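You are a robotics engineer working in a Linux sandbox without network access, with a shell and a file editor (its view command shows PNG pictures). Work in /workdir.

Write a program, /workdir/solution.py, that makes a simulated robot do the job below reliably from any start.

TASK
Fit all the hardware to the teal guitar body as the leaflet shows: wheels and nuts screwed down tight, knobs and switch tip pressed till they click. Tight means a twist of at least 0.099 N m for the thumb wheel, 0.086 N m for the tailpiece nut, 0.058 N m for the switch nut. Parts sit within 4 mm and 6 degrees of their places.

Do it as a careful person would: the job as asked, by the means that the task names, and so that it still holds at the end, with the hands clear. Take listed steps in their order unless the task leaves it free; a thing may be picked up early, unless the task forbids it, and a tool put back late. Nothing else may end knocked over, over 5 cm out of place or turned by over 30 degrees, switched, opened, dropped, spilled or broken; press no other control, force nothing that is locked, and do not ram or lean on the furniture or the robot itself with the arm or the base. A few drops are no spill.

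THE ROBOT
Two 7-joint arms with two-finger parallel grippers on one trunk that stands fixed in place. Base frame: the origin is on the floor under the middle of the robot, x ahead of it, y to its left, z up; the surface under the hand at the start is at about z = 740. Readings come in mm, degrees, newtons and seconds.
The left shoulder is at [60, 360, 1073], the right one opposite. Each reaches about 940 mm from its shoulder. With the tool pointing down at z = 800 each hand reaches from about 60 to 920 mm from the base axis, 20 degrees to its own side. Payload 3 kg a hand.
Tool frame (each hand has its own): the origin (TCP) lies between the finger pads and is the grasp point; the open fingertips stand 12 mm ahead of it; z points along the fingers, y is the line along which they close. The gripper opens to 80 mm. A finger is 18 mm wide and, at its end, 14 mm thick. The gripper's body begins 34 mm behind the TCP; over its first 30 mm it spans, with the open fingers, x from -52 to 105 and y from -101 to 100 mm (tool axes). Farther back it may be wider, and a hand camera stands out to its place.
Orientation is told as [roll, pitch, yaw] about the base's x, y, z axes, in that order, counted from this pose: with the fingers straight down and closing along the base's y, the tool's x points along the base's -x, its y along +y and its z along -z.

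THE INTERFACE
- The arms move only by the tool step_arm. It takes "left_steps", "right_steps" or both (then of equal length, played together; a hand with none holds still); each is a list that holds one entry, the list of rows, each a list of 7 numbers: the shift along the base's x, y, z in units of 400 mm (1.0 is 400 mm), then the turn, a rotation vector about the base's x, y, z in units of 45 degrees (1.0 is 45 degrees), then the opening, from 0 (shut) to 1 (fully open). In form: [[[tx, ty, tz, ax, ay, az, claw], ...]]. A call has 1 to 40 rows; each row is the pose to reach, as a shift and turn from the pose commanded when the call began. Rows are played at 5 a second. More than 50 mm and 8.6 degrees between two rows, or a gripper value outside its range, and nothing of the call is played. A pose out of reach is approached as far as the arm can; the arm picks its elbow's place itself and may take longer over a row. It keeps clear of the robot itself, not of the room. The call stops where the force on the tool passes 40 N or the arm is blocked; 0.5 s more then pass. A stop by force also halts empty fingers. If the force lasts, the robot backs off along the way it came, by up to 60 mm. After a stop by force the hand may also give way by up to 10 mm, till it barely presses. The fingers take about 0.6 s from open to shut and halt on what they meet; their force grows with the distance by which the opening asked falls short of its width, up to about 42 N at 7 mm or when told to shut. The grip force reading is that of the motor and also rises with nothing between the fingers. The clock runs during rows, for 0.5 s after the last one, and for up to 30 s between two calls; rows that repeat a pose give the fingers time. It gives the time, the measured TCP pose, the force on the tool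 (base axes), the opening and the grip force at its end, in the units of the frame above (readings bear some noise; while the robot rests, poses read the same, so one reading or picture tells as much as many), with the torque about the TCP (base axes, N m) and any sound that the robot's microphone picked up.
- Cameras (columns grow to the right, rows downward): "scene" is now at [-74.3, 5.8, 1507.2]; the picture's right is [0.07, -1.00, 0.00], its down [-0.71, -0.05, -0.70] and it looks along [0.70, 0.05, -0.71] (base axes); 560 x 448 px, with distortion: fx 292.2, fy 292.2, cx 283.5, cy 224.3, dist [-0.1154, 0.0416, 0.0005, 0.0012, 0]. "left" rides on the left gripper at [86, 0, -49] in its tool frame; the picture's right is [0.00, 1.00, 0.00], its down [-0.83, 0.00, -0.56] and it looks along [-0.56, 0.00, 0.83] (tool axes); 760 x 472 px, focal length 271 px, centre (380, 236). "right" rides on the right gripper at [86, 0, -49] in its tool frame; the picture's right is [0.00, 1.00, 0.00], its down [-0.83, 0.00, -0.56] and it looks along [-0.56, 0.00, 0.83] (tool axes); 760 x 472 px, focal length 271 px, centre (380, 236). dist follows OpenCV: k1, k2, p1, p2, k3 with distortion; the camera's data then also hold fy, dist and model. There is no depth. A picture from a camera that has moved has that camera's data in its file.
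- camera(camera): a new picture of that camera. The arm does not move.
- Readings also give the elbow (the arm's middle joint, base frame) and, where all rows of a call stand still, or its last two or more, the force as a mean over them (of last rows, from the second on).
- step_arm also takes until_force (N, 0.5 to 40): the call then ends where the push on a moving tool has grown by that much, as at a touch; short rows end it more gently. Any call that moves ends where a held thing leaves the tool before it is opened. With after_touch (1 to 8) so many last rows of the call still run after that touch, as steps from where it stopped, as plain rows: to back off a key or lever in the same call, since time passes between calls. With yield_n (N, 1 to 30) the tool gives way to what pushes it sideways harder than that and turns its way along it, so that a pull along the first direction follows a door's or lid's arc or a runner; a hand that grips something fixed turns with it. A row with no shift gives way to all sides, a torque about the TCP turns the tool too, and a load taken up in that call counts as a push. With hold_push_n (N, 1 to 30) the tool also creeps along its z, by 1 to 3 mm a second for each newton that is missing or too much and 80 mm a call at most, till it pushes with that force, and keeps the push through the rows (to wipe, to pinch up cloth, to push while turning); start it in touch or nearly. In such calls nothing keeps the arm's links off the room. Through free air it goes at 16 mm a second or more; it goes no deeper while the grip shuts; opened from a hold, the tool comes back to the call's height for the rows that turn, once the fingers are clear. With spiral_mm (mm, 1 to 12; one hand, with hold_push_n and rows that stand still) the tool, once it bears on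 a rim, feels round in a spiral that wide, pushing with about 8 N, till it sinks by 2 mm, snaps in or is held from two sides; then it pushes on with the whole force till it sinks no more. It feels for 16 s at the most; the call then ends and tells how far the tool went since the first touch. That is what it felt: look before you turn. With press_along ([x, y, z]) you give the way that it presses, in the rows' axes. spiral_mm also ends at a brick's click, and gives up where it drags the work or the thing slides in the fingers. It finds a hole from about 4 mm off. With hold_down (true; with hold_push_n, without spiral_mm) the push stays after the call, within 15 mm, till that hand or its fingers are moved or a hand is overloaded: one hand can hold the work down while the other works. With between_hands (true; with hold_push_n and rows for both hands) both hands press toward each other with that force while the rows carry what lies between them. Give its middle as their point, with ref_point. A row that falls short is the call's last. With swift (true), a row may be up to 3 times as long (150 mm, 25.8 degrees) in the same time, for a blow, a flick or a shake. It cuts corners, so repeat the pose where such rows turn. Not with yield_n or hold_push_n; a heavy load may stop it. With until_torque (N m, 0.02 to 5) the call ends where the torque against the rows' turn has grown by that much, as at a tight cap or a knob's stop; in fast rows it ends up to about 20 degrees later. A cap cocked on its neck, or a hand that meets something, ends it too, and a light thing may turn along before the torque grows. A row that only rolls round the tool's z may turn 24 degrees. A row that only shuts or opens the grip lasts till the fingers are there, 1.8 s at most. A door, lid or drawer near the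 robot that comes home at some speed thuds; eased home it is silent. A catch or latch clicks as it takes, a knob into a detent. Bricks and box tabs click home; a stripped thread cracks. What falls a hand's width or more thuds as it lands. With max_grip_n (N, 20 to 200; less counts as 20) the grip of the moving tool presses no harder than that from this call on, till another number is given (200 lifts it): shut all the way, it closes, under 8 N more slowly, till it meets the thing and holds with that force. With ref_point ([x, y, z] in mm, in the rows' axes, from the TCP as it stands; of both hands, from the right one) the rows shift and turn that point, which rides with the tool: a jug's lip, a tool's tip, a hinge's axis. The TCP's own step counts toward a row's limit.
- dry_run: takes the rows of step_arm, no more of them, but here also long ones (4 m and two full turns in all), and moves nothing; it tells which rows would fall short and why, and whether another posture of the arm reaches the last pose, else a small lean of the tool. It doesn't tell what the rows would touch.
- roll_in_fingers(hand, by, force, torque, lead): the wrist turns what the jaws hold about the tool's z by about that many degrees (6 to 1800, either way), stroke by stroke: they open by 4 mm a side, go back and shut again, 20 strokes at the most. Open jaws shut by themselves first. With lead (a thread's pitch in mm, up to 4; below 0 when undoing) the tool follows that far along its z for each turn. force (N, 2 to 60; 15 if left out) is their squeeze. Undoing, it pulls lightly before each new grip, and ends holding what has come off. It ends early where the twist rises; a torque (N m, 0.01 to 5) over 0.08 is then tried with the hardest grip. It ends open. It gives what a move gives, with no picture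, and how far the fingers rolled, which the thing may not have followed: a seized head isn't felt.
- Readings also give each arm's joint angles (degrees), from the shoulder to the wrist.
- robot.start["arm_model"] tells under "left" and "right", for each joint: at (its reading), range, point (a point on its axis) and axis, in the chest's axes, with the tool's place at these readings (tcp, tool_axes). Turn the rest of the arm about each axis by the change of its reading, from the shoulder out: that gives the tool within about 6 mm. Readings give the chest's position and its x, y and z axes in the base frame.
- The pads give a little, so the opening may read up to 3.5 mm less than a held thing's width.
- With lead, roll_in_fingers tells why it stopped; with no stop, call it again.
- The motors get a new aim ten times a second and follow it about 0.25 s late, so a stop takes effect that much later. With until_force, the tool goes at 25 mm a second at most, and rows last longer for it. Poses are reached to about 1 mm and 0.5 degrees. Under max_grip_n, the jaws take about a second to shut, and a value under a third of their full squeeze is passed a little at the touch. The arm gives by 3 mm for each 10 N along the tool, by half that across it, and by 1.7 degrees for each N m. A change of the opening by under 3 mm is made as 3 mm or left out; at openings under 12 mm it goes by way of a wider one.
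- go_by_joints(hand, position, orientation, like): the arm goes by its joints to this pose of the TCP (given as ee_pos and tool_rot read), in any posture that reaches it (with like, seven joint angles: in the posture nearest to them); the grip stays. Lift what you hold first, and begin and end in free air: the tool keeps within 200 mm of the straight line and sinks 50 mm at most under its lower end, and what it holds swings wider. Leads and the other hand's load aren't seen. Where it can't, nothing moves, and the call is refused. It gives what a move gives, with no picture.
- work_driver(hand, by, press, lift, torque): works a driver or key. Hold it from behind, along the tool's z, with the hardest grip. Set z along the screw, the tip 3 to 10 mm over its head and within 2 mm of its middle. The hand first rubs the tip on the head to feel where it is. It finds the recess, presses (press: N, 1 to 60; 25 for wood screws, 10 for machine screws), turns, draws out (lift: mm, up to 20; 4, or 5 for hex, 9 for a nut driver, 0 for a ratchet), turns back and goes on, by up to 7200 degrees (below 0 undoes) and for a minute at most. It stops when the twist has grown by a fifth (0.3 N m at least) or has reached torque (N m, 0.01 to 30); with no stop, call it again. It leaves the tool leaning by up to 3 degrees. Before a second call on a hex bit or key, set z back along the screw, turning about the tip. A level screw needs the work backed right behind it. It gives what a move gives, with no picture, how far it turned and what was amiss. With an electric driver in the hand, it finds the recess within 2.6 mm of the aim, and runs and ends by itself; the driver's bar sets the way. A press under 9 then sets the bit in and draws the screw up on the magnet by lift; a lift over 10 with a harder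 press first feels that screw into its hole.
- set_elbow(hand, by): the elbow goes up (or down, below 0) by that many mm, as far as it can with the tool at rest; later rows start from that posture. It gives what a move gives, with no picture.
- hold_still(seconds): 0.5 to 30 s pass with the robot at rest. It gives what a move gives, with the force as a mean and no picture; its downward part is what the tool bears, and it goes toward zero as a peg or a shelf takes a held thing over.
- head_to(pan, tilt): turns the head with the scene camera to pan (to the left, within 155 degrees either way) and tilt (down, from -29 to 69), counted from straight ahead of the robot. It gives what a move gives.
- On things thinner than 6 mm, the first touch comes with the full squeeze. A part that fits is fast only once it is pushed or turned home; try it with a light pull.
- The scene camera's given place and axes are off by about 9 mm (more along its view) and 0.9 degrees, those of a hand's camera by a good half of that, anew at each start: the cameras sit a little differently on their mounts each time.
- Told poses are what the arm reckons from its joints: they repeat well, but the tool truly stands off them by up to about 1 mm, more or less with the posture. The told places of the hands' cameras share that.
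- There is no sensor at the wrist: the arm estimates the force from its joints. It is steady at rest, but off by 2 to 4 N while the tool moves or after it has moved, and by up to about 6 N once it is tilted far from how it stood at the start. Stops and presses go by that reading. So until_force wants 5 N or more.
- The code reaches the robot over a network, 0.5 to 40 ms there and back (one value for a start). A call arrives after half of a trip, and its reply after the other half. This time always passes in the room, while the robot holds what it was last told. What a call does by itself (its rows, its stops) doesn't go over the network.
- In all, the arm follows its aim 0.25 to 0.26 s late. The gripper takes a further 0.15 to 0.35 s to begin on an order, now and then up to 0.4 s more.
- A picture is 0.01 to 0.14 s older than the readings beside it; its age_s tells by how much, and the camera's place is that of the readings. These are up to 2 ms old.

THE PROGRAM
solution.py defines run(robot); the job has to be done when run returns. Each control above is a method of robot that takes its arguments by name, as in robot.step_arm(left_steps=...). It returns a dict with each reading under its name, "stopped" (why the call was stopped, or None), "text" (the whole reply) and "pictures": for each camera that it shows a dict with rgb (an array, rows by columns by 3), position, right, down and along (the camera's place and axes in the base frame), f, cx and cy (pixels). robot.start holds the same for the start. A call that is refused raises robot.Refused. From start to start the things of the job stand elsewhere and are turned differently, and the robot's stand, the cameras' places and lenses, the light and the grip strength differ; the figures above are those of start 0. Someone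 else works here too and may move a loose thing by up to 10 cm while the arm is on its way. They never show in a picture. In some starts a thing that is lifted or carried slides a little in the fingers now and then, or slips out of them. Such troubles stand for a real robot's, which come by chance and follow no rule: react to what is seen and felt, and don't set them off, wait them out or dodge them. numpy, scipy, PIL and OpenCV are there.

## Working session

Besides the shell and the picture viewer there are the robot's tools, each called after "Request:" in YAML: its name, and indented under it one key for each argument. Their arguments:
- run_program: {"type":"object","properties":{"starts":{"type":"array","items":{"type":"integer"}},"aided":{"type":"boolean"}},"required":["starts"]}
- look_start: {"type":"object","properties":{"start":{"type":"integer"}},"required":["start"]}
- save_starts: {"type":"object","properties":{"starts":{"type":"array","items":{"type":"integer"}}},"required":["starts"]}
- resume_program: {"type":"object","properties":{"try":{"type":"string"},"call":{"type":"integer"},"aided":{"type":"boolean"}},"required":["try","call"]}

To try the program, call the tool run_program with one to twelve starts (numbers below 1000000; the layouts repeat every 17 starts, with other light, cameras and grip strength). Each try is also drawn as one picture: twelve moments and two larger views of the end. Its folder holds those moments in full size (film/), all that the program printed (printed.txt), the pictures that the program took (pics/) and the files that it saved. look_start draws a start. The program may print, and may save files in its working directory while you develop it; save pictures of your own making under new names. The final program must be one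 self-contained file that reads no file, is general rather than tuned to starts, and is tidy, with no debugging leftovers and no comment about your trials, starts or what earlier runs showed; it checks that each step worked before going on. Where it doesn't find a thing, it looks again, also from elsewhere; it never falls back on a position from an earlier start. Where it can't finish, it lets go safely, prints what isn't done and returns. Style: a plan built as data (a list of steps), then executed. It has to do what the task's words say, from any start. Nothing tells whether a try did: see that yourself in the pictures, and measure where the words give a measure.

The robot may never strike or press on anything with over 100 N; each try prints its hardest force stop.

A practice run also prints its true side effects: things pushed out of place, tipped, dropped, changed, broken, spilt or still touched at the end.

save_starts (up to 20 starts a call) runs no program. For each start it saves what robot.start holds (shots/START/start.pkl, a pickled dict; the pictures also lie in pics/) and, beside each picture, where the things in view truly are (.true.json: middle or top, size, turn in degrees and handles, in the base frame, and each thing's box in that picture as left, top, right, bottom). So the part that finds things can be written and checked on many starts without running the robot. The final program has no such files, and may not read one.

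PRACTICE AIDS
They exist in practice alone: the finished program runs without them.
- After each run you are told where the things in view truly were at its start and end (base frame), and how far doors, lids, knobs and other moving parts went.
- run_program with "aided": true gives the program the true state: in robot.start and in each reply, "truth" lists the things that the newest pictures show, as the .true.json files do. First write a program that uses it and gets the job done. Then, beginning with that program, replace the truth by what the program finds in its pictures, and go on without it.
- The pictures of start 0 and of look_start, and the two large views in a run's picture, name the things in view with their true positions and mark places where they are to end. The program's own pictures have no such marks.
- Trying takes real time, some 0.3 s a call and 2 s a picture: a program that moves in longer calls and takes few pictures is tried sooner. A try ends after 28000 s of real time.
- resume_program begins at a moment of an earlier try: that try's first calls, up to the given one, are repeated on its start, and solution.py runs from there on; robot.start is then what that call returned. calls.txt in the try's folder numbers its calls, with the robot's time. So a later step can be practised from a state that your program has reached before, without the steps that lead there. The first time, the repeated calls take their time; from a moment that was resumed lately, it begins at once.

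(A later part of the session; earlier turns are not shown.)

```bash
cd /workdir && cat src/45_parts.py src/47_room.py src/50_arm.py
```

```text
@dataclass(eq=False)
class Part:
    """A part at a frame. `tilt` is the way it lies, or will lie once it is put down."""
    kind: Kind
    frame: np.ndarray
    tilt: int = 0
    score: float = 1.0

    @property
    def ground(self):
        """The level frame under its middle."""
        return self.frame @ np.linalg.inv(self.kind.rest(self.tilt))

    @property
    def turns(self):
        """The period of its yaw as it lies, or 0 where the yaw doesn't matter."""
        return 360 if self.tilt == 90 else 0 if self.kind.solid.round else 180

    @property
    def reversed(self):
        """The same shape at the same place, with its top and its underside exchanged."""
        return replace(self.kind.lying(180 - self.tilt, self.ground[:3, 3], heading(self.ground) + 180), score=self.score)

    @property
    def solid(self):
        return self.kind.solid.placed(self.frame)

    @property
    def middle(self):
        return carry(self.frame, (0, 0, self.kind.solid.height / 2))

    @property
    def width(self):
        """Its size along the y of the frame that it is given in: between the fingers, for a held part."""
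        return self.kind.solid.size[0 if abs(self.frame[1, 0]) > 0.7 else -2]

    def edges(self, view, screens=()):
        """The outline, creases and marks that the view would show of it."""
        return [unhidden(edges[view.shows(edges[:, :3])], view.eye, screens, 1.0)
                for edges in self.solid.edges(view.eye)]


def refine(part, views, screens=(), reaches=(4, 3, 2, 1.5), spread=None):
    """The part, shifted, turned and pitched about its middle till its edges fit the views.

    Unless a spread is given for those five, it only slides and turns on its support.
    """
    centre = pose(part.middle, heading(part.frame))

    def place(x):
        return centre @ pose(x[:3], *x[3:]) @ np.linalg.inv(centre) @ part.frame

    def sightings(x):
        for view in views:
            edges = np.vstack(replace(part, frame=place(x)).edges(view, screens))
            yield view, moved(np.linalg.inv(place(x)), edges), place
    spread = spread or (3, 3, 0.2, 6 if part.turns else 0.01, 0.01)
    return replace(part, frame=place(fit_edges(sightings, spread, reaches)))


def colour_match(part, view):
    """How well the part's top and sides, against what lies round it, have its colour; from 0 to 1."""
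    solid = part.solid
    sides = moved(solid.frame, solid.rim(0.4 * solid.height, 0.2))
    sides = sides[~solid.hides(sides[:, :3], view.eye, -0.5)]
    around = moved(solid.frame, solid.rim(0, -9))
    around = around[~solid.hides(around[:, :3], view.eye, 3)]
    top = moved(solid.frame, solid.rim(solid.height, solid.inset + 2))
    top, sides, around = (np.median(view.sample(view.project(edges[None, :, :3]))[0], axis=0) if len(edges) else None
                          for edges in (top, sides, around))
    red, green, blue = (np.array([top, top if sides is None else sides]) - (0 if around is None else around)).T
    light = (red + green + blue) / 3
    tints = {'top': light[0], 'darkest': light.min(), 'warmth': (red - blue).max(), 'redness': (red - green).max()}
    return max(np.prod([np.clip(min(tints[tint] - low, high - tints[tint]) / 0.15 + 1, 0, 1)
                        for tint, (low, high) in look.items()]) for look in COLOURS[part.kind.colour])


def shape_match(part, view, screens=()):
    """How well the view shows the part's edges, from 0 to 1, and what share of its outline is in sight.

    The short edges of a box count as much as its long ones.
    """
    outline, creases, marks = part.edges(view, screens)
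    groups = [(outline, 3), (creases, 1), (marks, 2)]
    if not part.solid.round:
        sides = np.vstack([outline, creases])
        long = np.abs(sides[:, 3:] @ part.frame[:3, 1]) > 0.9
        groups = [(sides[long], 2), (sides[~long], 2), (marks, 2)]
    groups = [(view.support(edges, 0.7 if part.solid.round else 1.2).mean(), weight)
              for edges, weight in groups if len(edges) > 3]
    match = sum(support * weight for support, weight in groups) / max(1, sum(weight for _, weight in groups))
    return match, len(outline) / len(part.solid.edges(view.eye)[0])


def spot_contrast(part, view):
    """How much the part's spots stand out from the face round them, were it lying that way."""
    contrasts = []
    for x, y, z, radius in part.kind.spots:
        probes = np.vstack([circle(x, y, z, 0.25 * radius), circle(x, y, z, radius + 1.3)])[:, :3]
        shifts = level_grid((0, 0), 1.8, 0.6, 0).reshape(-1, 1, 3)
        tones = view.sample(view.project(carry(part.frame, probes + shifts)))
        middle, (low, high) = tones[:, :10].mean(1), np.percentile(tones[:, 10:], (10, 90), axis=1)
        contrasts.append(np.maximum(low - middle, middle - high).max())
    return float(np.percentile(contrasts, 75))


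def appraise(part, views, screens=()):
    """The part with its score: how surely the views show it there. Near views count most."""
    scores, weights = [0.0], [1e-9]
    for view in views:
        match, share = shape_match(part, view, screens)
        if share > 0.5:
            scores.append(match * colour_match(part, view))
            weights.append((300 * share / np.linalg.norm(view.eye - part.middle)) ** 3)
    return replace(part, score=float(np.average(scores, weights=weights)))


def propose(view, model, centre, half, base):
    """Places on the level `base` at which the view may show a part that lies like the model."""
    solid, (x, y, z) = model.kind.solid, model.kind.extent(model.tilt)
    if model.tilt == 90:
        edges = np.vstack([rectangle(0, 0, height, x, y) for height in ((z / 2,) if solid.round else (0, z))])
    else:
        edges = np.vstack([solid.rim(z, solid.inset), solid.rim(0), *(solid.marks if len(solid.marks) < 3 else ())])
    cell, yaws = (1.25, range(0, model.turns // 2 or 1, 15)) if solid.round else (2.0, range(0, 180, 3))
    grid, score, yaw = match_level(view, edges[::1 + len(edges) // 90], centre, half, base, yaws, cell)
    peaks = np.argwhere((score == ndimage.maximum_filter(score, 7)) & (score > 0.35))
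    for i, j in sorted(peaks, key=lambda peak: -score[tuple(peak)]):
        for flip in range(0, model.turns or 1, 180):
            yield model.kind.lying(model.tilt, (*grid[i, j, :2], base), yaw[i, j] + flip)


def find_parts(views, models, centre, half, base, allowed, screens=()):
    """The parts like these models that the views may show on the level `base`, or on their stands."""
    for model, view in itertools.product(models, views):
        for level in {base, base + model.kind.stand}:
            likely = (part for part in propose(view, model, centre, half, level) if allowed(part.middle)
                      and view.shows(part.middle[None])[0] and colour_match(part, view) > 0.3)
            for part in itertools.islice(likely, 8):
                yield appraise(refine(refine(part, [view], screens, (3, 2)), views, screens, (2, 1.5)), views, screens)


def likeliest(parts):
    """The parts that are likely enough, best first, each at a place of its own."""
    chosen = []
    for part in sorted(parts, key=lambda part: -part.score):
        if part.score > 0.35 and not any(overlap(part, other) for other in chosen):
            chosen.append(part)
    return chosen


def overlap(a, b):
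    """Whether two parts would take up the same room, seen from above."""
    return any(p.solid.distance(np.r_[q.middle[:2], p.middle[2]][None])[0] < 0.7 * q.kind.solid.half[0]
               for p, q in ((a, b), (b, a)))


def find_table_front(views, body):
    """The x of the table's front edge: the last long, straight edge before the body. None if unseen."""
    grid = level_grid((body.frame[0, 3] - 270, body.frame[1, 3]), (150, 560), 1.5, TABLE)
    beside = np.abs(grid[0, :, 1] - body.frame[1, 3]) > 230
    along_y = np.max([edge_responses(view, grid)[4] for view in views], axis=0)[:, beside].mean(1)
    rows = np.flatnonzero(along_y > 0.7)
    return grid[rows[-1], 0, 0] - 2 if len(rows) else None


def find_leaflet(views, wall, body):
    """The frame of the leaflet that leans before the wall, and the share of its edges found."""
    places = level_grid((wall - 210, body.frame[1, 3]), (70, 280), 4, TABLE).reshape(-1, 1, 3)
    edges, trials = LEAFLET_EDGES[::3], []
    for yaw in range(-8, 9, 2):
        turned, score = moved(pose(yaw=yaw), edges), 0
        for view in views:
            pixels = view.project(places + turned[:, :3])
            u, v = np.moveaxis(view.project(places + turned[:, :3] + turned[:, 3:]) - pixels, 2, 0)
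            uu, uv, vv = np.moveaxis(view.sample(pixels, view.structure), 2, 0)
            along = np.abs(uu * u * u + 2 * uv * u * v + vv * v * v) / (u * u + v * v + 1e-9)
            response = np.clip((np.sqrt(np.abs(uu + vv - along)) - 1.3 * np.sqrt(along)) / EDGE_STRENGTH * 2, 0, 1)
            score = score + np.where(view.frames(places + turned[:, :3]), response, 0.2).mean(1)
        trials.append((score.max(), yaw, places[score.argmax(), 0]))
    _, yaw, place = max(trials, key=lambda trial: trial[0])
    guess = pose(place, yaw)

    def sightings(x):
        for view in views:
            edges = LEAFLET_EDGES[view.shows(carry(shifted(guess, x), LEAFLET_EDGES[:, :3]))]
            yield view, edges, lambda x: shifted(guess, x)
    x = fit_edges(sightings, (5, 5, 0.5, 2), (4, 3, 2, 2))
    support = np.concatenate([view.support(moved(place(x), edges)) for view, edges, place in sightings(x)])
    return shifted(guess, x), support.sum() / max(len(support), 150)


# ---------------------------------------------------------------------------------------------
# The arms
# ---------------------------------------------------------------------------------------------

FULL_GRIP, FIRM_GRIP, LIGHT_GRIP = 200, 34, 20
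TOUCH = 7.0


class Trouble(Exception):
    """Something didn't go as it should."""


class Arm:
    """One arm. `held` is the part in its fingers, in the tool's frame."""

    def __init__(self, robot, side):
        self.robot, self.side, self.sign = robot, side, 1 if side == 'left' else -1
        self.shoulder = np.array([60, 360 * self.sign, 1073])
        self.mid_wrist = -45 * self.sign
        self.rest = np.array([330.0, 560 * self.sign, 1000, 0, 0])
        self.mount, self.held, self.clicked = np.zeros(6), None, False
        self.read(robot.start)
        self.opening = self.gap

    def read(self, reply):
        at, angles, joints, force, torque, self.gap = (reply[f'{self.side}_{name}'] for name in (
            'ee_pos', 'tool_rot', 'joint angles', 'ft_force', 'ft_torque', 'finger_gap'))
        self.tool = pose(at)
        self.tool[:3, :3] = Rotation.from_euler('xyz', angles, degrees=True).as_matrix() * (-1, 1, -1)
        wound = self.bearing(at) + self.sign * joints[6]
        self.aim = np.r_[at, wound + wrap(angles[2] - wound), angles[1]]
        self.push, self.twist = force[2], torque[2]
        self.clicked |= any(row.startswith('heard') and ('snap' in row or 'click' in row)
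                            for row in reply['text'].splitlines())

    def bearing(self, point):
        return np.degrees(np.arctan2(point[1] - self.shoulder[1], point[0] - self.shoulder[0]))

    def winding(self, aim):
        """How far the wrist is wound from the middle of its range at the aim."""
        tool = tool_pose(aim)
        wrist = carry(tool, (0, 0, -210))
        forearm = (wrist - self.shoulder - (0, 0, 0.2 * apart(wrist, self.shoulder))) @ tool[:3, :2]
        plain = aim[3] - self.bearing(wrist)
        return plain + wrap(np.degrees(np.arctan2(-forearm[1], -forearm[0])) - plain) - self.mid_wrist

    def wind(self, aim):
        """The aim, with its yaw counted as the wrist has to wind for it."""
        return aim - (0, 0, 0, 360 * round(self.winding(aim) / 360), 0)

    def reaches(self, aim, spare=1.0):
        """Whether the aim lies within the arm's reach and the wrist's range, with something to spare."""
        tool = tool_pose(aim)
        wrist = carry(tool, (0, 0, -210)) - self.shoulder
        along = wrist @ tool[:3, 2]
        stretch = np.hypot(along, np.linalg.norm(wrist - along * tool[:3, 2]) - 88)
        return (214 + 10 * spare < stretch < 718 - 10 * spare and abs(self.winding(aim)) < 158 - 20 * spare
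                and self.sign * aim[1] > -320)

    def rows(self, stations):
        """The rows that lead to the stations. A turn of over 180 degrees keeps its sense."""
        rows = []
        for aim in stations:
            turn = Rotation.from_matrix(tool_pose(aim)[:3, :3] @ self.tool[:3, :3].T).as_rotvec(degrees=True)
            if abs(aim[3] - self.aim[3]) > 150 and turn[2] * (aim[3] - self.aim[3]) < 0:
                turn *= 1 - 360 / np.linalg.norm(turn)
            rows.append([*(aim[:3] - self.aim[:3]) / 400, *turn / 45])
        return rows

    def steps(self, rows):
        return {f'{self.side}_steps': [[[*map(float, row), float(np.clip(self.opening / 80, 0, 1))] for row in rows]]}

    def can_follow(self, aims):
        rows = self.rows(between([self.aim, *aims], 150, 45))
        return len(rows) <= 40 and 'fall short' not in self.robot.dry_run(**self.steps(rows))['text']

    def play(self, rows, **options):
        """Plays the rows, and tells whether they ran to their end."""
        try:
            reply = self.robot.step_arm(**self.steps(rows), **options)
        except self.robot.Refused as refusal:
            raise Trouble(f'a move was refused: {refusal}') from refusal
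        self.read(reply)
        if self.held and self.gap < 3:
            name, self.held = self.held.kind.name, None
            raise Trouble(f'the {name} has left the fingers')
        return not reply['stopped']

    def spans(self, width, skewed=False):
        """Whether the shut fingers have a thing of that width between them."""
        return width - 4 < self.gap < width + (40 if skewed else 1.5)

    def go(self, *aims, stride=35.0, swing=8.0, **options):
        """Moves through the aims, and tells whether it did so without a stop."""
        stations = between([self.aim, *aims], stride, swing)
        return all(self.play(self.rows(stations[first:first + 25]), **options) for first in range(0, len(stations), 25))

    def move(self, *aims, **options):
        """Moves through the aims in free air, and makes sure that it has arrived."""
        if not self.go(*aims, **options):
            raise Trouble(f'the {self.side} hand was stopped on its way')
        if np.abs(self.aim - aims[-1]).max() > 8:
            raise Trouble(f'the {self.side} hand fell short of its aim')

    def feel_to(self, *aims, stride=5.0):
        """Moves slowly through the aims till it touches something. Tells whether it met nothing."""
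        return self.go(*aims, stride=stride, until_force=TOUCH)

    def roll(self, by, sink=0.0, swing=23.0):
        """Turns the upright hand about its own axis, and lets it sink as it turns."""
        last = np.r_[0, 0, -sink / 400, -self.tool[:3, 2] * by / 45]
        return self.play(np.linspace(0, last, int(abs(by) / swing) + 2)[1:])

    def stay(self, count=1, **options):
        return self.play(np.zeros((count, 6)), **options)

    def open(self, gap):
        self.held, self.opening = None, min(gap, 80.0)
        self.stay(2)

    def close(self, force=FULL_GRIP):
        self.opening = 0.0
        self.stay(3, max_grip_n=force)

    def look(self):
        self.stay()
        return View(self.robot.camera(camera=self.side)['pictures'][self.side], self.aim[:3], self.gap, self.mount)


def camera_aim(eye, yaw, pitch):
    """The aim that brings the hand's camera to the given point."""
    return np.r_[np.subtract(eye, carry(tool_pose((0, 0, 0, yaw, pitch)), HAND_CAMERA[:3, 3])), yaw, pitch]


def backed(aim, height):
    """The aim, drawn back along the fingers till the TCP is at least at that height."""
    along = tool_pose(aim)[:3, 2]
    return aim + np.r_[along, 0, 0] * max(0.0, height - aim[2]) / along[2]


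def lifted(aim, by):
    return aim + (0, 0, by, 0, 0)
```

```bash
cd /workdir && cat src/60_bench.py
```

```text
# ---------------------------------------------------------------------------------------------
# What is known of the table, and planning among those things
# ---------------------------------------------------------------------------------------------

CARRY_LEVEL = BODY_TOP + 42
TIP_PITCH = 50


@dataclass(frozen=True)
class Grip:
    """A way to take a part: the tool's yaw from the part's, a skew on top of that, and its pitch."""
    turn: float
    pitch: float = 0.0
    skew: float = 0.0
    along: float = 0.0
    room: float = 7.0

    def aim(self, part):
        floor = BODY_TOP if part.middle[2] > BODY_TOP else TABLE
        lying = part.frame @ np.linalg.inv(part.kind.rest)
        x, y, base = carry(lying @ pose(yaw=self.turn), (self.along, 0, 0))
        lowest = floor + fingers_below(self.pitch) + 0.8
        return np.array([x, y, max(base + part.kind.hold, lowest), heading(lying) + self.turn + self.skew, self.pitch])

    def opening(self, part):
        width, skew = part.solid.size[0 if self.turn % 180 else -2], np.radians(abs(self.skew))
        return min(80, round(width / np.cos(skew) + FINGER_WIDTH * np.tan(skew) + 2 * self.room))

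    def held(self, part, aim):
        """The part in the tool's frame, once the fingers have closed at the aim and squared it."""
        kind, lying = part.kind, part.frame @ np.linalg.inv(part.kind.rest)
        frame = np.linalg.inv(tool_pose(aim)) @ pose(lying[:3, 3], aim[3] - (self.turn if kind.turns else 0)) @ kind.rest
        frame[1, 3] = 0
        return Part(kind, frame)


def grips_for(kind, direct):
    """Groups of grips, the plainest first. With a direct one the part can be set in as it is held."""
    length = kind.solid.size[0]
    turns = range(0, 360, 15 if not kind.turns else 180 if kind.lies or length > 72 else 90)
    if direct and kind.lies:
        return [[Grip(0, TIP_PITCH)]]
    pitches = (0, 10, -10, 20, -20) if direct else (0, 10, -10, 20, -20, 30, -28, 38, 46, 50)
    skews = (0, 20, 35, 50) if kind.turns and not direct else (0,)
    alongs = (0,) if direct or kind.lies else (0, 15, 30) if length > 72 else (0, 6)
    ways = sorted(itertools.product(pitches, skews, alongs), key=lambda way: np.abs(way).sum())
    return [[Grip(turn, pitch, *way, room) for turn in turns for way in set(itertools.product((skew, -skew), (along, -along)))]
            for (pitch, skew, along), room in itertools.product(ways, (7, 4))]


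class Bench:
    """The body, the loose parts and the fixed things, and ways for a hand among them."""

    def __init__(self):
        self.body, self.front, self.leaflet = None, None, None
        self.loose, self.fixtures, self.stands = [], [], []
        self.caution, self.out_of_reach = 1.0, []

    def furnish(self, front, leaflet, width):
        """Takes note of the wall, the sill and the leaflet with its prop, each with a margin round it."""
        self.front, self.leaflet = front, span((0, 195), (-width / 2, width / 2), (0, 300)).placed(leaflet)
        self.fixtures = [span((front + 595, 2000), (-2000, 2000), (0, 2000)),
                         span((front + 534, 2000), (leaflet[1, 3], 2000), (847, 888))]
        self.fixtures += [span((-4, depth), (-half, half), (-8, 301)).placed(leaflet @ LEAFLET_FACE)
                          for depth, half in ((12, width / 2 + 3), (180, width / 2 - 80))]

    def note_parts(self, parts):
        """Takes these as the loose parts. A part that lies on its stand tells where that is."""
        self.loose = parts
        for part in parts:
            if part.kind.stand and abs(part.frame[2, 3] - TABLE - part.kind.stand) < 2 and part.score > 0.45:
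                self.stands = [Solid(size, pose((*part.middle[:2], TABLE))) for size in ((60, 9), (24, 26))]

    @property
    def screens(self):
        """What may hide a part on the table."""
        return [span((-180, 170), (-120, 115), (TABLE - BODY_TOP, 0)).placed(self.body.frame)]

    def on_table(self, point):
        return (self.front < point[0] < self.front + 590 and abs(point[1] - self.body.frame[1, 3]) < 580
                and self.body.off_outline(point[None])[0] > 4 and self.leaflet.distance(point[None])[0] > 2)

    def on_body(self, point):
        return (self.body.off_outline(point[None])[0] < 0
                and all(solid.distance(point[None])[0] > 4 for solid in self.body.solids))

    def solids(self, without=None):
        loose = [part.solid for part in self.loose if part.score > 0.45 and part is not without]
        return self.fixtures + self.stands + loose + (self.body.solids if self.body else [])

    def clearance(self, aims, opening, held=None, without=None):
        """The least room round the hand and what it holds, at these aims.

        Room over the table's and the body's top counts tenfold, as their heights are well known.
        """
        points = hand_points(round(opening))
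        points = np.vstack([points, held.solid.surface(8)]) if held else points
        points = np.vstack([carry(tool_pose(aim), points) for aim in aims])
        low = points[points[:, 2] < CARRY_LEVEL + 10]
        rooms = [30, 10 * (points[:, 2].min() - TABLE)] + [solid.distance(points).min() for solid in self.fixtures]
        if len(low) and self.body:
            rooms.append(outside_by(np.c_[self.body.off_outline(low), 10 * (low[:, 2] - BODY_TOP)]).min())
            bounds = span(*zip(low.min(0), low.max(0)))
            rooms += [solid.distance(low).min() for solid in self.solids(without)[len(self.fixtures):]
                      if bounds.distance(solid.frame[None, :3, 3])[0] < 30 + max(solid.size)]
        return min(rooms)

    def above(self, aim, held=None):
        """The aim, drawn back till the hand and what it holds pass over everything."""
        points = hand_points(40) if held is None else np.vstack([hand_points(40), held.solid.surface(30)])
        return backed(aim, aim[2] + CARRY_LEVEL - carry(tool_pose(aim), points)[:, 2].min())

    def approach_room(self, arm, aim, opening, without=None):
        """The room that the open hand has on its way down to the aim; -1 where it doesn't reach."""
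        top = self.above(aim)
        if not (arm.reaches(aim, self.caution) and arm.reaches(top, self.caution / 2)):
            return -1
        if any(other is arm and (np.abs(goal - top) < 25).all() for other, goal in self.out_of_reach):
            return -1
        room = self.clearance([aim], opening, without=without)
        if room < 0:
            return room
        return min(room, self.clearance(between([aim, top], 20, 1), opening, without=without))

    def route(self, arm, goal, opening):
        """Aims that lead the hand from where it is to the goal, clear of everything."""
        start, level = arm.aim, max(arm.aim[2], goal[2])
        need = min(6, *(self.clearance([aim], opening, arm.held) - 1 for aim in (start, goal)))
        depths = (420, 520) if self.front is None else self.front + np.array([300, 220, 140, 60])
        detours = [[np.r_[x, start[1], level, a[3:]], np.r_[x, goal[1], level, b[3:]]]
                   for a, b in ((start, goal), (start, start), (goal, goal)) for x in depths]
        for spare in (0.0, None):
            for detour in [[]] + detours:
                stations = between([start, *detour, goal], 20, 10)
                if ((spare is None or all(arm.reaches(aim, spare) for aim in stations))
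                        and all(self.clearance([aim], opening, arm.held) >= need for aim in stations)
                        and arm.can_follow([*detour, goal])):
                    return [*detour, goal]
        self.out_of_reach.append((arm, goal))
        raise Trouble(f'no way is clear for the {arm.side} hand')

    def best_grip(self, arm, part, grips):
        """Of these grips the one with most room that winds the wrist least, or None."""
        def merit(grip):
            aim = arm.wind(grip.aim(part))
            room = self.approach_room(arm, aim, grip.opening(part))
            return -np.inf if room < 2.5 * self.caution else min(room, grip.room - 0.7) - abs(aim[3] - arm.bearing(aim)) / 150
        merits = [merit(grip) for grip in grips]
        return grips[int(np.argmax(merits))] if np.isfinite(max(merits)) else None

    def seat_aim(self, arm, step, held, yaw, height):
        """The aim that brings the held part to a height over its place, as far as the fingers allow."""
        aim = arm.wind(aim_of(self.body.frame @ step.frame(height, yaw) @ np.linalg.inv(held.frame)))
        return lifted(aim, max(0, self.body.frame[2, 3] + fingers_below(aim[4]) + 0.9 - aim[2]))

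    def seat_yaw(self, arm, step, held):
        """The yaw on the body at which that hand sets the held part in best, or None."""
        def merit(yaw):
            aim = self.seat_aim(arm, step, held, yaw, step.start)
            over = self.seat_aim(arm, step, held, yaw, CARRY_LEVEL - BODY_TOP)
            if not arm.reaches(over):
                return -np.inf
            room = self.approach_room(arm, aim, held.width + 5)
            view_off = apart(carry(pose(aim[:3], aim[3]), (60, 0, 0)), self.body.frame[:3, 3])
            return -np.inf if room < -0.9 else min(room, 7) - view_off / 60 - abs(aim[3] - arm.bearing(aim)) / 150
        yaws = range(0, 360, 15) if step.kind.solid.round else (90, 270)
        merits = [merit(yaw) for yaw in yaws]
        return yaws[int(np.argmax(merits))] if np.isfinite(max(merits)) else None

    def direct_grip(self, arms, part, step):
        """An arm and a grip that take the part and set it in, or None."""
        for arm, grips in itertools.product(arms, grips_for(part.kind, True)):
            grip = self.best_grip(arm, part, grips)
            if grip and self.seat_yaw(arm, step, grip.held(part, grip.aim(part))) is not None:
                return arm, grip
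        return None

    def put_downs(self, arm, held, near, without=None):
        """Aims at which the hand can put the held part on bare table, nearest first, and the part as it would lie."""
        kind = held.kind
        spots = level_grid((self.front + 200, self.body.frame[1, 3]), (140, 480), 28, TABLE + 4).reshape(-1, 3)
        room = np.min([self.body.off_outline(spots)] + [solid.distance(spots) for solid in (self.leaflet, *self.solids(without))], axis=0)
        room -= max(kind.solid.size) / 2
        costs = np.linalg.norm(spots[:, :2] - near[:2], axis=1) - 6 * np.minimum(room, 45)
        for spot in spots[[i for i in np.argsort(costs) if room[i] > 12]]:
            for yaw in sorted(range(-180, 180, 30), key=abs):
                part = Part(kind, pose((*spot[:2], TABLE), yaw) @ kind.rest)
                aim = arm.wind(aim_of(part.frame @ np.linalg.inv(held.frame)))
                aim[2] = max(aim[2] + 0.3, TABLE + fingers_below(aim[4]) + 0.8)
                if arm.reaches(aim, 2) and self.approach_room(arm, aim, min(80, held.width + 20), without) > 5:
                    yield aim, part

    def fetch(self, arms, part, step):
        """An arm, a grip and an aim to put the part down at, so that it can then be set in; or None."""
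        daring, others = copy.copy(self), copy.copy(self)
        daring.caution, others.loose = 0.25, [other for other in self.loose if other is not part]
        for bench, arm, grips in itertools.product((self, daring), arms, grips_for(part.kind, False)):
            grip = bench.best_grip(arm, part, grips)
            if grip is None:
                continue
            near = (part.middle + 2 * carry(self.body.frame, (*step.place, 0))) / 3
            put_downs = others.put_downs(arm, grip.held(part, grip.aim(part)), near)
            for aim, staged in itertools.islice(put_downs, 0, 600, 1 if part.kind.turns else 5):
                if others.direct_grip(arms, staged, step):
                    return arm, grip, aim
        return None

    def upright_aims(self, arm, step, height, opening):
        """The longest run of yaws at which the upright hand has room over the step's place, as aims."""
        at = carry(self.body.frame, (*step.place, height))
        aims = [np.r_[at, arm.bearing(at) + wound, 0] for wound in arm.mid_wrist + np.arange(-144, 145, 12)]
        free = [arm.reaches(aim, 0.5) and arm.reaches(self.above(aim), 0.5)
                and self.clearance([aim, lifted(aim, 15)], opening) > 1 for aim in aims]
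        runs = [[aim for aim, _ in run] for fits, run in itertools.groupby(zip(aims, free), lambda pair: pair[1]) if fits]
        return max(runs, key=len, default=[])
```

```bash
cd /workdir && cat src/70_job.py
```

```text
# ---------------------------------------------------------------------------------------------
# The job
# ---------------------------------------------------------------------------------------------

TRIES = 6


class Job:
    def __init__(self, robot):
        self.robot, self.bench = robot, Bench()
        self.arms = [Arm(robot, 'left'), Arm(robot, 'right')]
        self.to_do = list(PLAN)

    # Getting about

    def arms_near(self, point):
        return sorted(self.arms, key=lambda arm: apart(arm.shoulder, point))

    def withdraw(self, arm):
        """Draws the hand up from among the things."""
        top = self.bench.above(arm.aim, arm.held)
        if top[2] > arm.aim[2] + 2:
            arm.go(top, stride=20)

    def park(self, arm):
        if np.abs(arm.aim - arm.rest).max() > 10:
            self.withdraw(arm)
            arm.move(*self.bench.route(arm, arm.rest, arm.gap))

    def travel(self, arm, goal, opening=None):
        """Parks the other arm and takes this hand to the goal."""
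        self.park(self.arms[arm is self.arms[0]])
        self.arm = arm
        self.withdraw(arm)
        arm.opening = arm.opening if opening is None else opening
        arm.move(*self.bench.route(arm, goal, arm.gap if opening is None else opening))

    def look_from(self, eye, pitch, yaw=0.0, opening=80, arm=None):
        """A view from that point, or from as near to it as the hand has room and reach."""
        arm = arm or self.arms_near(eye)[0]
        wanted = camera_aim(eye, yaw, pitch)
        for aim in np.linspace(wanted, (450, 300 * arm.sign, *wanted[2:]), 15):
            if arm.reaches(aim, 0.5) and self.bench.clearance([aim], opening) > 15:
                break
        self.travel(arm, aim, opening)
        return arm.look()

    # Looking

    def spot_body(self):
        """Roughly where the body lies, as the scene camera sees it with the arms out of the way."""
        for arm in self.arms:
            self.park(arm)
        for pan, tilt in ((0, 50), (30, 45), (-30, 45), (0, 65)):
            self.robot.head_to(pan=pan, tilt=tilt)
            centre = spot_teal(View(self.robot.camera(camera='scene')['pictures']['scene']))
            if centre is not None:
                return centre
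        raise Trouble('the guitar body is not in sight')

    def calibrate_camera(self, arm):
        """Finds the body, and how this hand's camera sits on its mount. Gives a view of the body."""
        for height in (190, 170, 210):
            centre = self.spot_body() if self.bench.body is None or height != 190 else self.bench.body.frame[:3, 3]
            views = [self.look_from(carry(pose(centre, yaw), (-85, 0, height)), 0, yaw, opening, arm)
                     for yaw, opening in ((0, 80), (-90 * arm.sign, 24))]
            mount, body = mount_from_pads(views), Body(None)
            views[0].remount(mount)
            body.frame, _ = body.search(views[0], centre[:2], 90, range(0, 360, 3))
            mount, share = calibrate(views, body, mount)
            note('calibrated', arm.side, mount, share, body.frame[:3, 3], heading(body.frame))
            if share > 0.68:
                arm.mount, self.bench.body = mount, body
                return views[0]
        raise Trouble(f"the {arm.side} camera doesn't show the guitar body clearly")

    def survey(self):
        """Finds the body, the table, the leaflet and the loose parts."""
        bench = self.bench
        middle = [self.calibrate_camera(arm) for arm in self.arms]
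        x, y = bench.body.frame[:2, 3]
        sides = {sign: [self.look_from((x + dx, y + sign * dy, z), pitch) for dx, dy, z, pitch in
                        ((-140, 140, 1010, 25), (-75, 350, 1070, 20))] for sign in (-1, 1)}
        front = find_table_front([views[1] for views in sides.values()], bench.body)
        front = front or find_table_front([self.look_from((x - 170, y + dy, 1030), 20) for dy in (300, -300)], bench.body)
        if front is None:
            raise Trouble("the table's edge is not in sight")
        leaflet, share = find_leaflet(middle + [views[1] for views in sides.values()], front + 600, bench.body)
        note('room', front, leaflet[:2, 3], heading(leaflet), share)
        if share > 0.5:
            bench.furnish(front, leaflet, 420)
        else:
            bench.furnish(front, pose((front + 365, y, TABLE)), 700)
        for sign in (1, -1):
            sides[sign].append(self.look_from((x + 75, y + sign * 350, 1020), 0))
            self.take_stock(sides[sign], (front + 295, y + sign * 290), (295, 290))

    def take_stock(self, views, centre, half, base=TABLE):
        """Brings the list of loose parts up to date within a patch of the table or of the body's top."""
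        bench = self.bench
        allowed, screens = (bench.on_table, bench.screens) if base == TABLE else (bench.on_body, bench.body.solids)
        kinds = [kind for kind in KINDS if any(step.kind is kind for step in self.to_do)]
        known = [appraise(part, views, screens) if (np.abs(part.middle[:2] - centre) < half).all()
                 and allowed(part.middle) else part for part in bench.loose]
        bench.note_parts(likeliest(known + list(find_parts(views, kinds, centre, half, base, allowed, screens))))
        note('stock', [(part.kind.name, *part.middle.round().tolist(), round(part.score, 2)) for part in bench.loose])

    def look_round(self, point):
        """Takes stock of the table round a point, from two sides."""
        views = [self.look_from((point[0] + dx, point[1] + dy, z), pitch)
                 for dx, dy, z, pitch in ((-110, 50, 980, 10), (-20, -50, 970, 25))]
        self.take_stock(views, point[:2], (150, 170))

    def find(self, kind):
        """The likeliest loose part of a kind. Where none is known, the table and the body are searched."""
        def candidates(least):
            return [part for part in self.bench.loose if part.kind is kind and part.score > least]
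        centre = self.bench.body.frame[:3, 3]
        patches = [np.array([self.bench.front + dx, centre[1] + side * dy]) for side in (1, -1)
                   for dx, dy in ((130, 400), (400, 400), (400, 140), (130, 140))]
        for patch in patches[::-1] if kind.solid.round else patches:
            if not candidates(0.45):
                self.look_round(patch)
        if not candidates(0.45):
            self.look_over_body()
        if not candidates(0):
            raise Trouble(f'no {kind.name} is in sight')
        return max(candidates(0), key=lambda part: part.score)

    def look_over_body(self):
        """Finds the body anew, wherever it has gone, and any loose part that lies on it."""
        body = self.bench.body
        for yaw, height in ((0, 190), (45, 220), (-45, 220)):
            view = self.look_from(carry(pose(body.frame[:3, 3], yaw), (-70, 0, height)), 10, yaw)
            frame, share = body.track(view, body.frame)
            if share < 0.6:
                frame, share = body.search(view, body.frame[:2, 3], 130, heading(body.frame) + np.arange(-60, 61, 3))
            note('body anew', frame[:3, 3], heading(frame), share)
            if share > 0.55:
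                body.frame = frame
                self.take_stock([view], frame[:2, 3], (200, 200), BODY_TOP)
                return
        raise Trouble('the guitar body is not where it was')

    def track_body(self, view):
        """Follows the body's small shifts in a close view."""
        body = self.bench.body
        frame, share = body.track(view, pose((*body.frame[:2, 3], BODY_TOP), heading(body.frame)))
        note('track', frame[:3, 3], heading(frame), share)
        if share < 0.5:
            raise Trouble('the guitar body is not where it was')
        body.frame = frame

    def inspect(self, arm, part):
        """Looks closely at a loose part. Gives it as it really is and lies, or None if it is gone."""
        view, kind = arm.look(), part.kind
        guesses = [Part(other, part.frame) for other in KINDS if other.turns == kind.turns
                   and np.allclose(other.solid.half[:2], kind.solid.half[:2], rtol=0.3)]
        if kind.lies:
            guesses.append(Part(kind, pose(part.middle, 180) @ pose(-part.middle) @ part.frame))
        guesses = [appraise(refine(guess, [view], reaches=(7, 5, 3, 2, 1.5)), [view]) for guess in guesses]
        best = max(guesses, key=lambda guess: guess.score)
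        note('inspect', kind.name, best.middle, best.middle - part.middle, [(g.kind.name, round(g.score, 2)) for g in guesses])
        seen = [best] if best.score > 0.4 else []
        self.bench.note_parts([other for other in self.bench.loose if other is not part] + seen)
        return best if seen else None

    def height_in_place(self, arm, step, heights):
        """The height at which the view shows the step's part at its place, near one of these; or None."""
        view, body = arm.look(), self.bench.body
        screens = [solid.placed(body.frame) for other, solid in body.parts.items() if other is not step]
        screens.append(span((-200, 200), (-150, 150), (-40, -1.5)).placed(body.frame))
        body.parts[step] = step.kind.solid.placed(step.frame(heights[0]))
        try:
            self.track_body(view)
        finally:
            del body.parts[step]
        fits = [refine(Part(step.kind, body.frame @ step.frame(height)), [view], screens, (4, 3, 2, 1.5),
                       (0.7, 0.7, 1.5, 0.7, 0.7)) for height in heights]
        match, fit = max(((shape_match(fit, view, screens)[0], fit) for fit in fits), key=lambda pair: pair[0])
        x, y, height = within(body.frame, fit.frame[:3, 3])
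        note('in place', step.kind.name, round(match, 2), np.array([x - step.place[0], y - step.place[1], height]))
        return height if match > 0.4 and apart((x, y), step.place) < 2.5 else None

    # Handling

    def pick_up(self, step):
        """Gets a part for the step into a hand that can set it in, moving it to a better spot if need be."""
        bench = self.bench
        for _ in range(TRIES):
            part = self.find(step.kind)
            arms = self.arms_near(part.middle)
            direct = bench.direct_grip(arms, part, step)
            way = (*direct, None) if direct else bench.fetch(arms, part, step)
            if way is None:
                part.score = min(part.score, 0.4)
                self.look_round(part.middle)
                continue
            arm, grip, put_down = way
            note('way', step.kind.name, part.middle, arm.side, grip, put_down)
            aim = arm.wind(grip.aim(part))
            self.travel(arm, bench.above(aim), grip.opening(part))
            if not arm.feel_to(backed(aim, aim[2] + 42)):
                raise Trouble(f'something stands in the way to the {step.kind.name}')
            seen = self.inspect(arm, part)
            if seen is None:
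                self.look_round(part.middle)
            elif (seen.kind is part.kind and apart(seen.middle, part.middle) < 6
                  and abs(wrap(heading(seen.frame) - heading(part.frame))) < 15):
                self.take(arm, seen, grip)
                if put_down is None:
                    return arm
                self.put_down(arm, put_down)
        raise Trouble(f'the {step.kind.name} could not be picked up')

    def take(self, arm, part, grip):
        """Lowers the open hand round the part, shuts it and lifts."""
        aim = arm.wind(grip.aim(part))
        if not arm.feel_to(backed(aim, aim[2] + 35), aim) and arm.aim[2] > aim[2] + 1.5:
            raise Trouble(f'the fingers met something beside the {part.kind.name}')
        held = grip.held(part, arm.aim)
        arm.close()
        note('took', part.kind.name, arm.aim - aim, arm.gap)
        self.bench.loose.remove(part)
        if not arm.spans(held.width, skewed=bool(grip.skew)):
            arm.open(grip.opening(part))
            raise Trouble(f'the fingers did not get hold of the {part.kind.name}')
        arm.held = held
        arm.move(lifted(aim, 12), self.bench.above(lifted(aim, 12), held), stride=15)

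    def put_down(self, arm, aim):
        """Puts the held part down at the aim, and notes where it lies."""
        held = arm.held
        self.travel(arm, self.bench.above(lifted(aim, 12), held))
        arm.feel_to(lifted(aim, 12), aim)
        if arm.aim[2] > aim[2] + 12:
            self.bench.stands = self.bench.stands + [Solid((30, 20), pose((*aim[:2], TABLE)))]
            raise Trouble('something lies where a part was to be put down')
        frame = arm.tool @ held.frame @ np.linalg.inv(held.kind.rest)
        arm.open(arm.gap + 14)
        self.withdraw(arm)
        self.bench.loose.append(Part(held.kind, pose((*frame[:2, 3], TABLE), heading(frame)) @ held.kind.rest))
        self.look_round(frame[:3, 3])

    def check_hold(self, arm, view):
        """Corrects how the part sits in the fingers. Tells whether it sits well enough to be set in."""
        fit = refine(Part(arm.held.kind, view.tool @ arm.held.frame), [view], (), (8, 6, 4, 3, 2, 1.5),
                     (1.5, 1.5, 1.0, 0.5, 2))
        match, _ = shape_match(fit, view)
        seen = Part(fit.kind, np.linalg.inv(view.tool) @ fit.frame)
        note('hold', round(match, 2), seen.middle - arm.held.middle,
             Rotation.from_matrix(seen.frame[:3, :3] @ arm.held.frame[:3, :3].T).as_rotvec(degrees=True), arm.gap)
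        if match > 0.4:
            arm.held = Part(fit.kind, pose((seen.middle - arm.held.middle) * (1, 0, 1)) @ arm.held.frame)
        view.blinds += [fit.solid]
        return match > 0.4

    def set_in(self, arm, step):
        """Sets the held part in at its place and lets go of it."""
        bench = self.bench
        yaw = bench.seat_yaw(arm, step, arm.held)
        if yaw is None:
            raise Trouble(f'there is no room to set the {step.kind.name} in')

        def aim(height):
            return bench.seat_aim(arm, step, arm.held, yaw, height)

        def depth():
            return within(bench.body.frame, carry(arm.tool, arm.held.frame[:3, 3]))[2]
        for _ in range(3):
            over = aim(CARRY_LEVEL - BODY_TOP)
            self.travel(arm, np.r_[over[:4], max(over[4], 0)])
            view = arm.look()
            self.check_hold(arm, view)
            self.track_body(view)
            over = aim(CARRY_LEVEL - BODY_TOP)
            arm.move(over)
            sank = arm.feel_to(aim(step.entry + 3)) and arm.feel_to(aim(step.start), stride=2)
            note('lowered', sank, depth(), arm.aim - aim(step.start), arm.push)
            if depth() > step.entry - 3:
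                arm.stay(10, hold_push_n=8, spiral_mm=3, press_along=[0, 0, -1])
                note('spiral', depth(), arm.aim - aim(step.start), arm.push)
            if arm.aim[2] - aim(step.start)[2] < max(2.5, 0.4 * (step.entry - step.start)):
                arm.open(arm.gap + 6)
                arm.go(lifted(arm.aim, 12), bench.above(lifted(arm.aim, 12)), stride=15)
                return
            arm.go(over, stride=15)
        raise Trouble(f'the {step.kind.name} does not go in')

    def hand_over_place(self, step, height, opening):
        """Brings an upright hand over the step's place. Gives the arm and the aims that it has room for."""
        choices = [(arm, self.bench.upright_aims(arm, step, height, opening)) for arm in self.arms]
        arm, aims = max(choices, key=lambda choice: min(len(choice[1]), 15) + 0.5 * (choice[0] is self.arm))
        if not aims:
            raise Trouble(f'no hand has room over the {step.kind.name}')
        centre = self.bench.body.frame[:3, 3]
        facing = min(aims, key=lambda aim: apart(carry(pose(aim[:3], aim[3]), (60, 0, 0)), centre)
                     + (0.3 * abs(aim[3] - arm.aim[3]) if arm is self.arm else 0))
        self.travel(arm, self.bench.above(facing), opening)
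        return arm, aims

    def screw(self, step):
        """Runs the part down with a light grip, then tightens it till the twist is well over what is asked."""
        width, height = step.kind.solid.size[0], step.seat + FINGERTIP + 1.5
        arm, aims = self.hand_over_place(step, height, width + 8)
        if self.height_in_place(arm, step, (step.start, step.seat)) is None:
            raise Trouble(f'the {step.kind.name} is not on its thread')
        first = np.r_[carry(self.bench.body.frame, (*step.place, height)), aims[-1][3:]]
        sweep = first[3] - aims[0][3]
        arm.move(lifted(first, arm.aim[2] - first[2]))
        if not arm.feel_to(first):
            raise Trouble(f'the fingers met something beside the {step.kind.name}')

        def stroke(force, by, swing):
            """Turns the part, and tells the twist that falls away as the fingers open."""
            if arm.aim[3] - by < first[3] - sweep - 2:
                arm.roll(first[3] - arm.aim[3])
                arm.move(first)
            arm.close(force)
            if not arm.spans(width):
                raise Trouble(f'the fingers did not get hold of the {step.kind.name}')
            arm.roll(-by, step.lead * by / 360, swing)
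            twist = arm.twist
            arm.open(width + 8)
            note('stroke', force, by, round(twist - arm.twist, 3))
            return twist - arm.twist
        turns = (step.start - step.seat) / step.lead + 0.3
        for force, share in ((FIRM_GRIP, 1), (FULL_GRIP, 0.3), (FULL_GRIP, 0.7)):
            for _ in range(int(np.ceil(360 * share * turns / sweep))):
                stroke(LIGHT_GRIP, sweep, 23)
            tight = (nudge for nudge in range(6) if stroke(force, 12, 2.5) > 1.3 * step.tight)
            if len(list(itertools.islice(tight, 2))) == 2:
                self.withdraw(arm)
                return
        raise Trouble(f'the {step.kind.name} does not come tight')

    def press(self, step):
        """Presses on the part with the shut fingers, harder and harder, till it clicks."""
        top = step.start + step.kind.solid.height + FINGERTIP
        arm, _ = self.hand_over_place(step, top, 50)
        height = self.height_in_place(arm, step, (step.start, step.start + 4))
        if height is None:
            raise Trouble(f'the {step.kind.name} is not on its shaft')
        at = carry(self.bench.body.frame, (*step.place, top))
        arm.move(np.r_[at[:2], max(arm.aim[2], at[2] + 14), arm.aim[3:]])
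        arm.close(LIGHT_GRIP)
        arm.feel_to(np.r_[at[:2], at[2] - 6, arm.aim[3:]], stride=2)
        for _ in range(25):
            note('press', arm.aim[2] - at[2], arm.push, arm.clicked)
            if arm.clicked or arm.push > 37 or not arm.go(lifted(arm.aim, -1.5)):
                break
        arm.go(np.r_[at[:2], at[2] + 20, arm.aim[3:]], stride=15)
        if not arm.clicked:
            raise Trouble(f'the {step.kind.name} did not click')

    def is_in(self, step, heights):
        """Looks whether the step's part is at its place, at about one of these heights."""
        arm, aims = self.hand_over_place(step, 35, 80)
        for aim in (None, aims[len(aims) // 4], aims[3 * len(aims) // 4]):
            if aim is not None:
                self.travel(arm, self.bench.above(aim))
            height = self.height_in_place(arm, step, heights)
            if height is not None and min(heights) - 2.5 < height < max(heights) + 2.5:
                return True
        return False

    def carry_out(self, step):
        """Does one step of the plan, and tries again after a trouble."""
        is_on = False
        for _ in range(TRIES):
            try:
                if not is_on:
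                    for arm in self.arms:
                        arm.clicked = False
                    self.set_in(self.pick_up(step), step)
                if step.finish != 'rest':
                    getattr(self, step.finish)(step)
                if not self.is_in(step, (step.seat,)):
                    raise Trouble(f'the {step.kind.name} is not seated')
                self.bench.body.parts[step] = step.kind.solid.placed(step.frame(step.seat))
                self.to_do.remove(step)
                return
            except Trouble as trouble:
                print(f'{step.kind.name}: {trouble}; looking again')
                where = self.arm.aim[:3]
                self.let_go()
                self.look_over_body()
                is_on = self.is_in(step, (step.start, step.seat))
                if not is_on:
                    self.look_round(where)
        raise Trouble(f'the {step.kind.name} could not be fitted')

    def let_go(self):
        """Frees the working hand: a held part goes on the table, anything else stays where it is."""
        arm = self.arm
        if arm.held is None and arm.opening == 0 and arm.gap > 3:
            arm.open(arm.gap + 8)
        self.withdraw(arm)
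        for _ in range(3):
            if arm.held:
                with contextlib.suppress(Trouble, StopIteration):
                    self.put_down(arm, next(self.bench.put_downs(arm, arm.held, arm.aim))[0])


def run(robot):
    job = Job(robot)
    try:
        job.survey()
        for step in PLAN:
            job.carry_out(step)
            note('DONE', step.kind.name)
    except Trouble as trouble:
        print(f'Stopping: {trouble}.')
    with contextlib.suppress(Trouble):
        job.let_go()
    for arm in job.arms:
        with contextlib.suppress(Trouble):
            job.park(arm)
    print('Not done: ' + ', '.join(step.kind.name for step in job.to_do) if job.to_do else 'All the hardware is fitted.')
```

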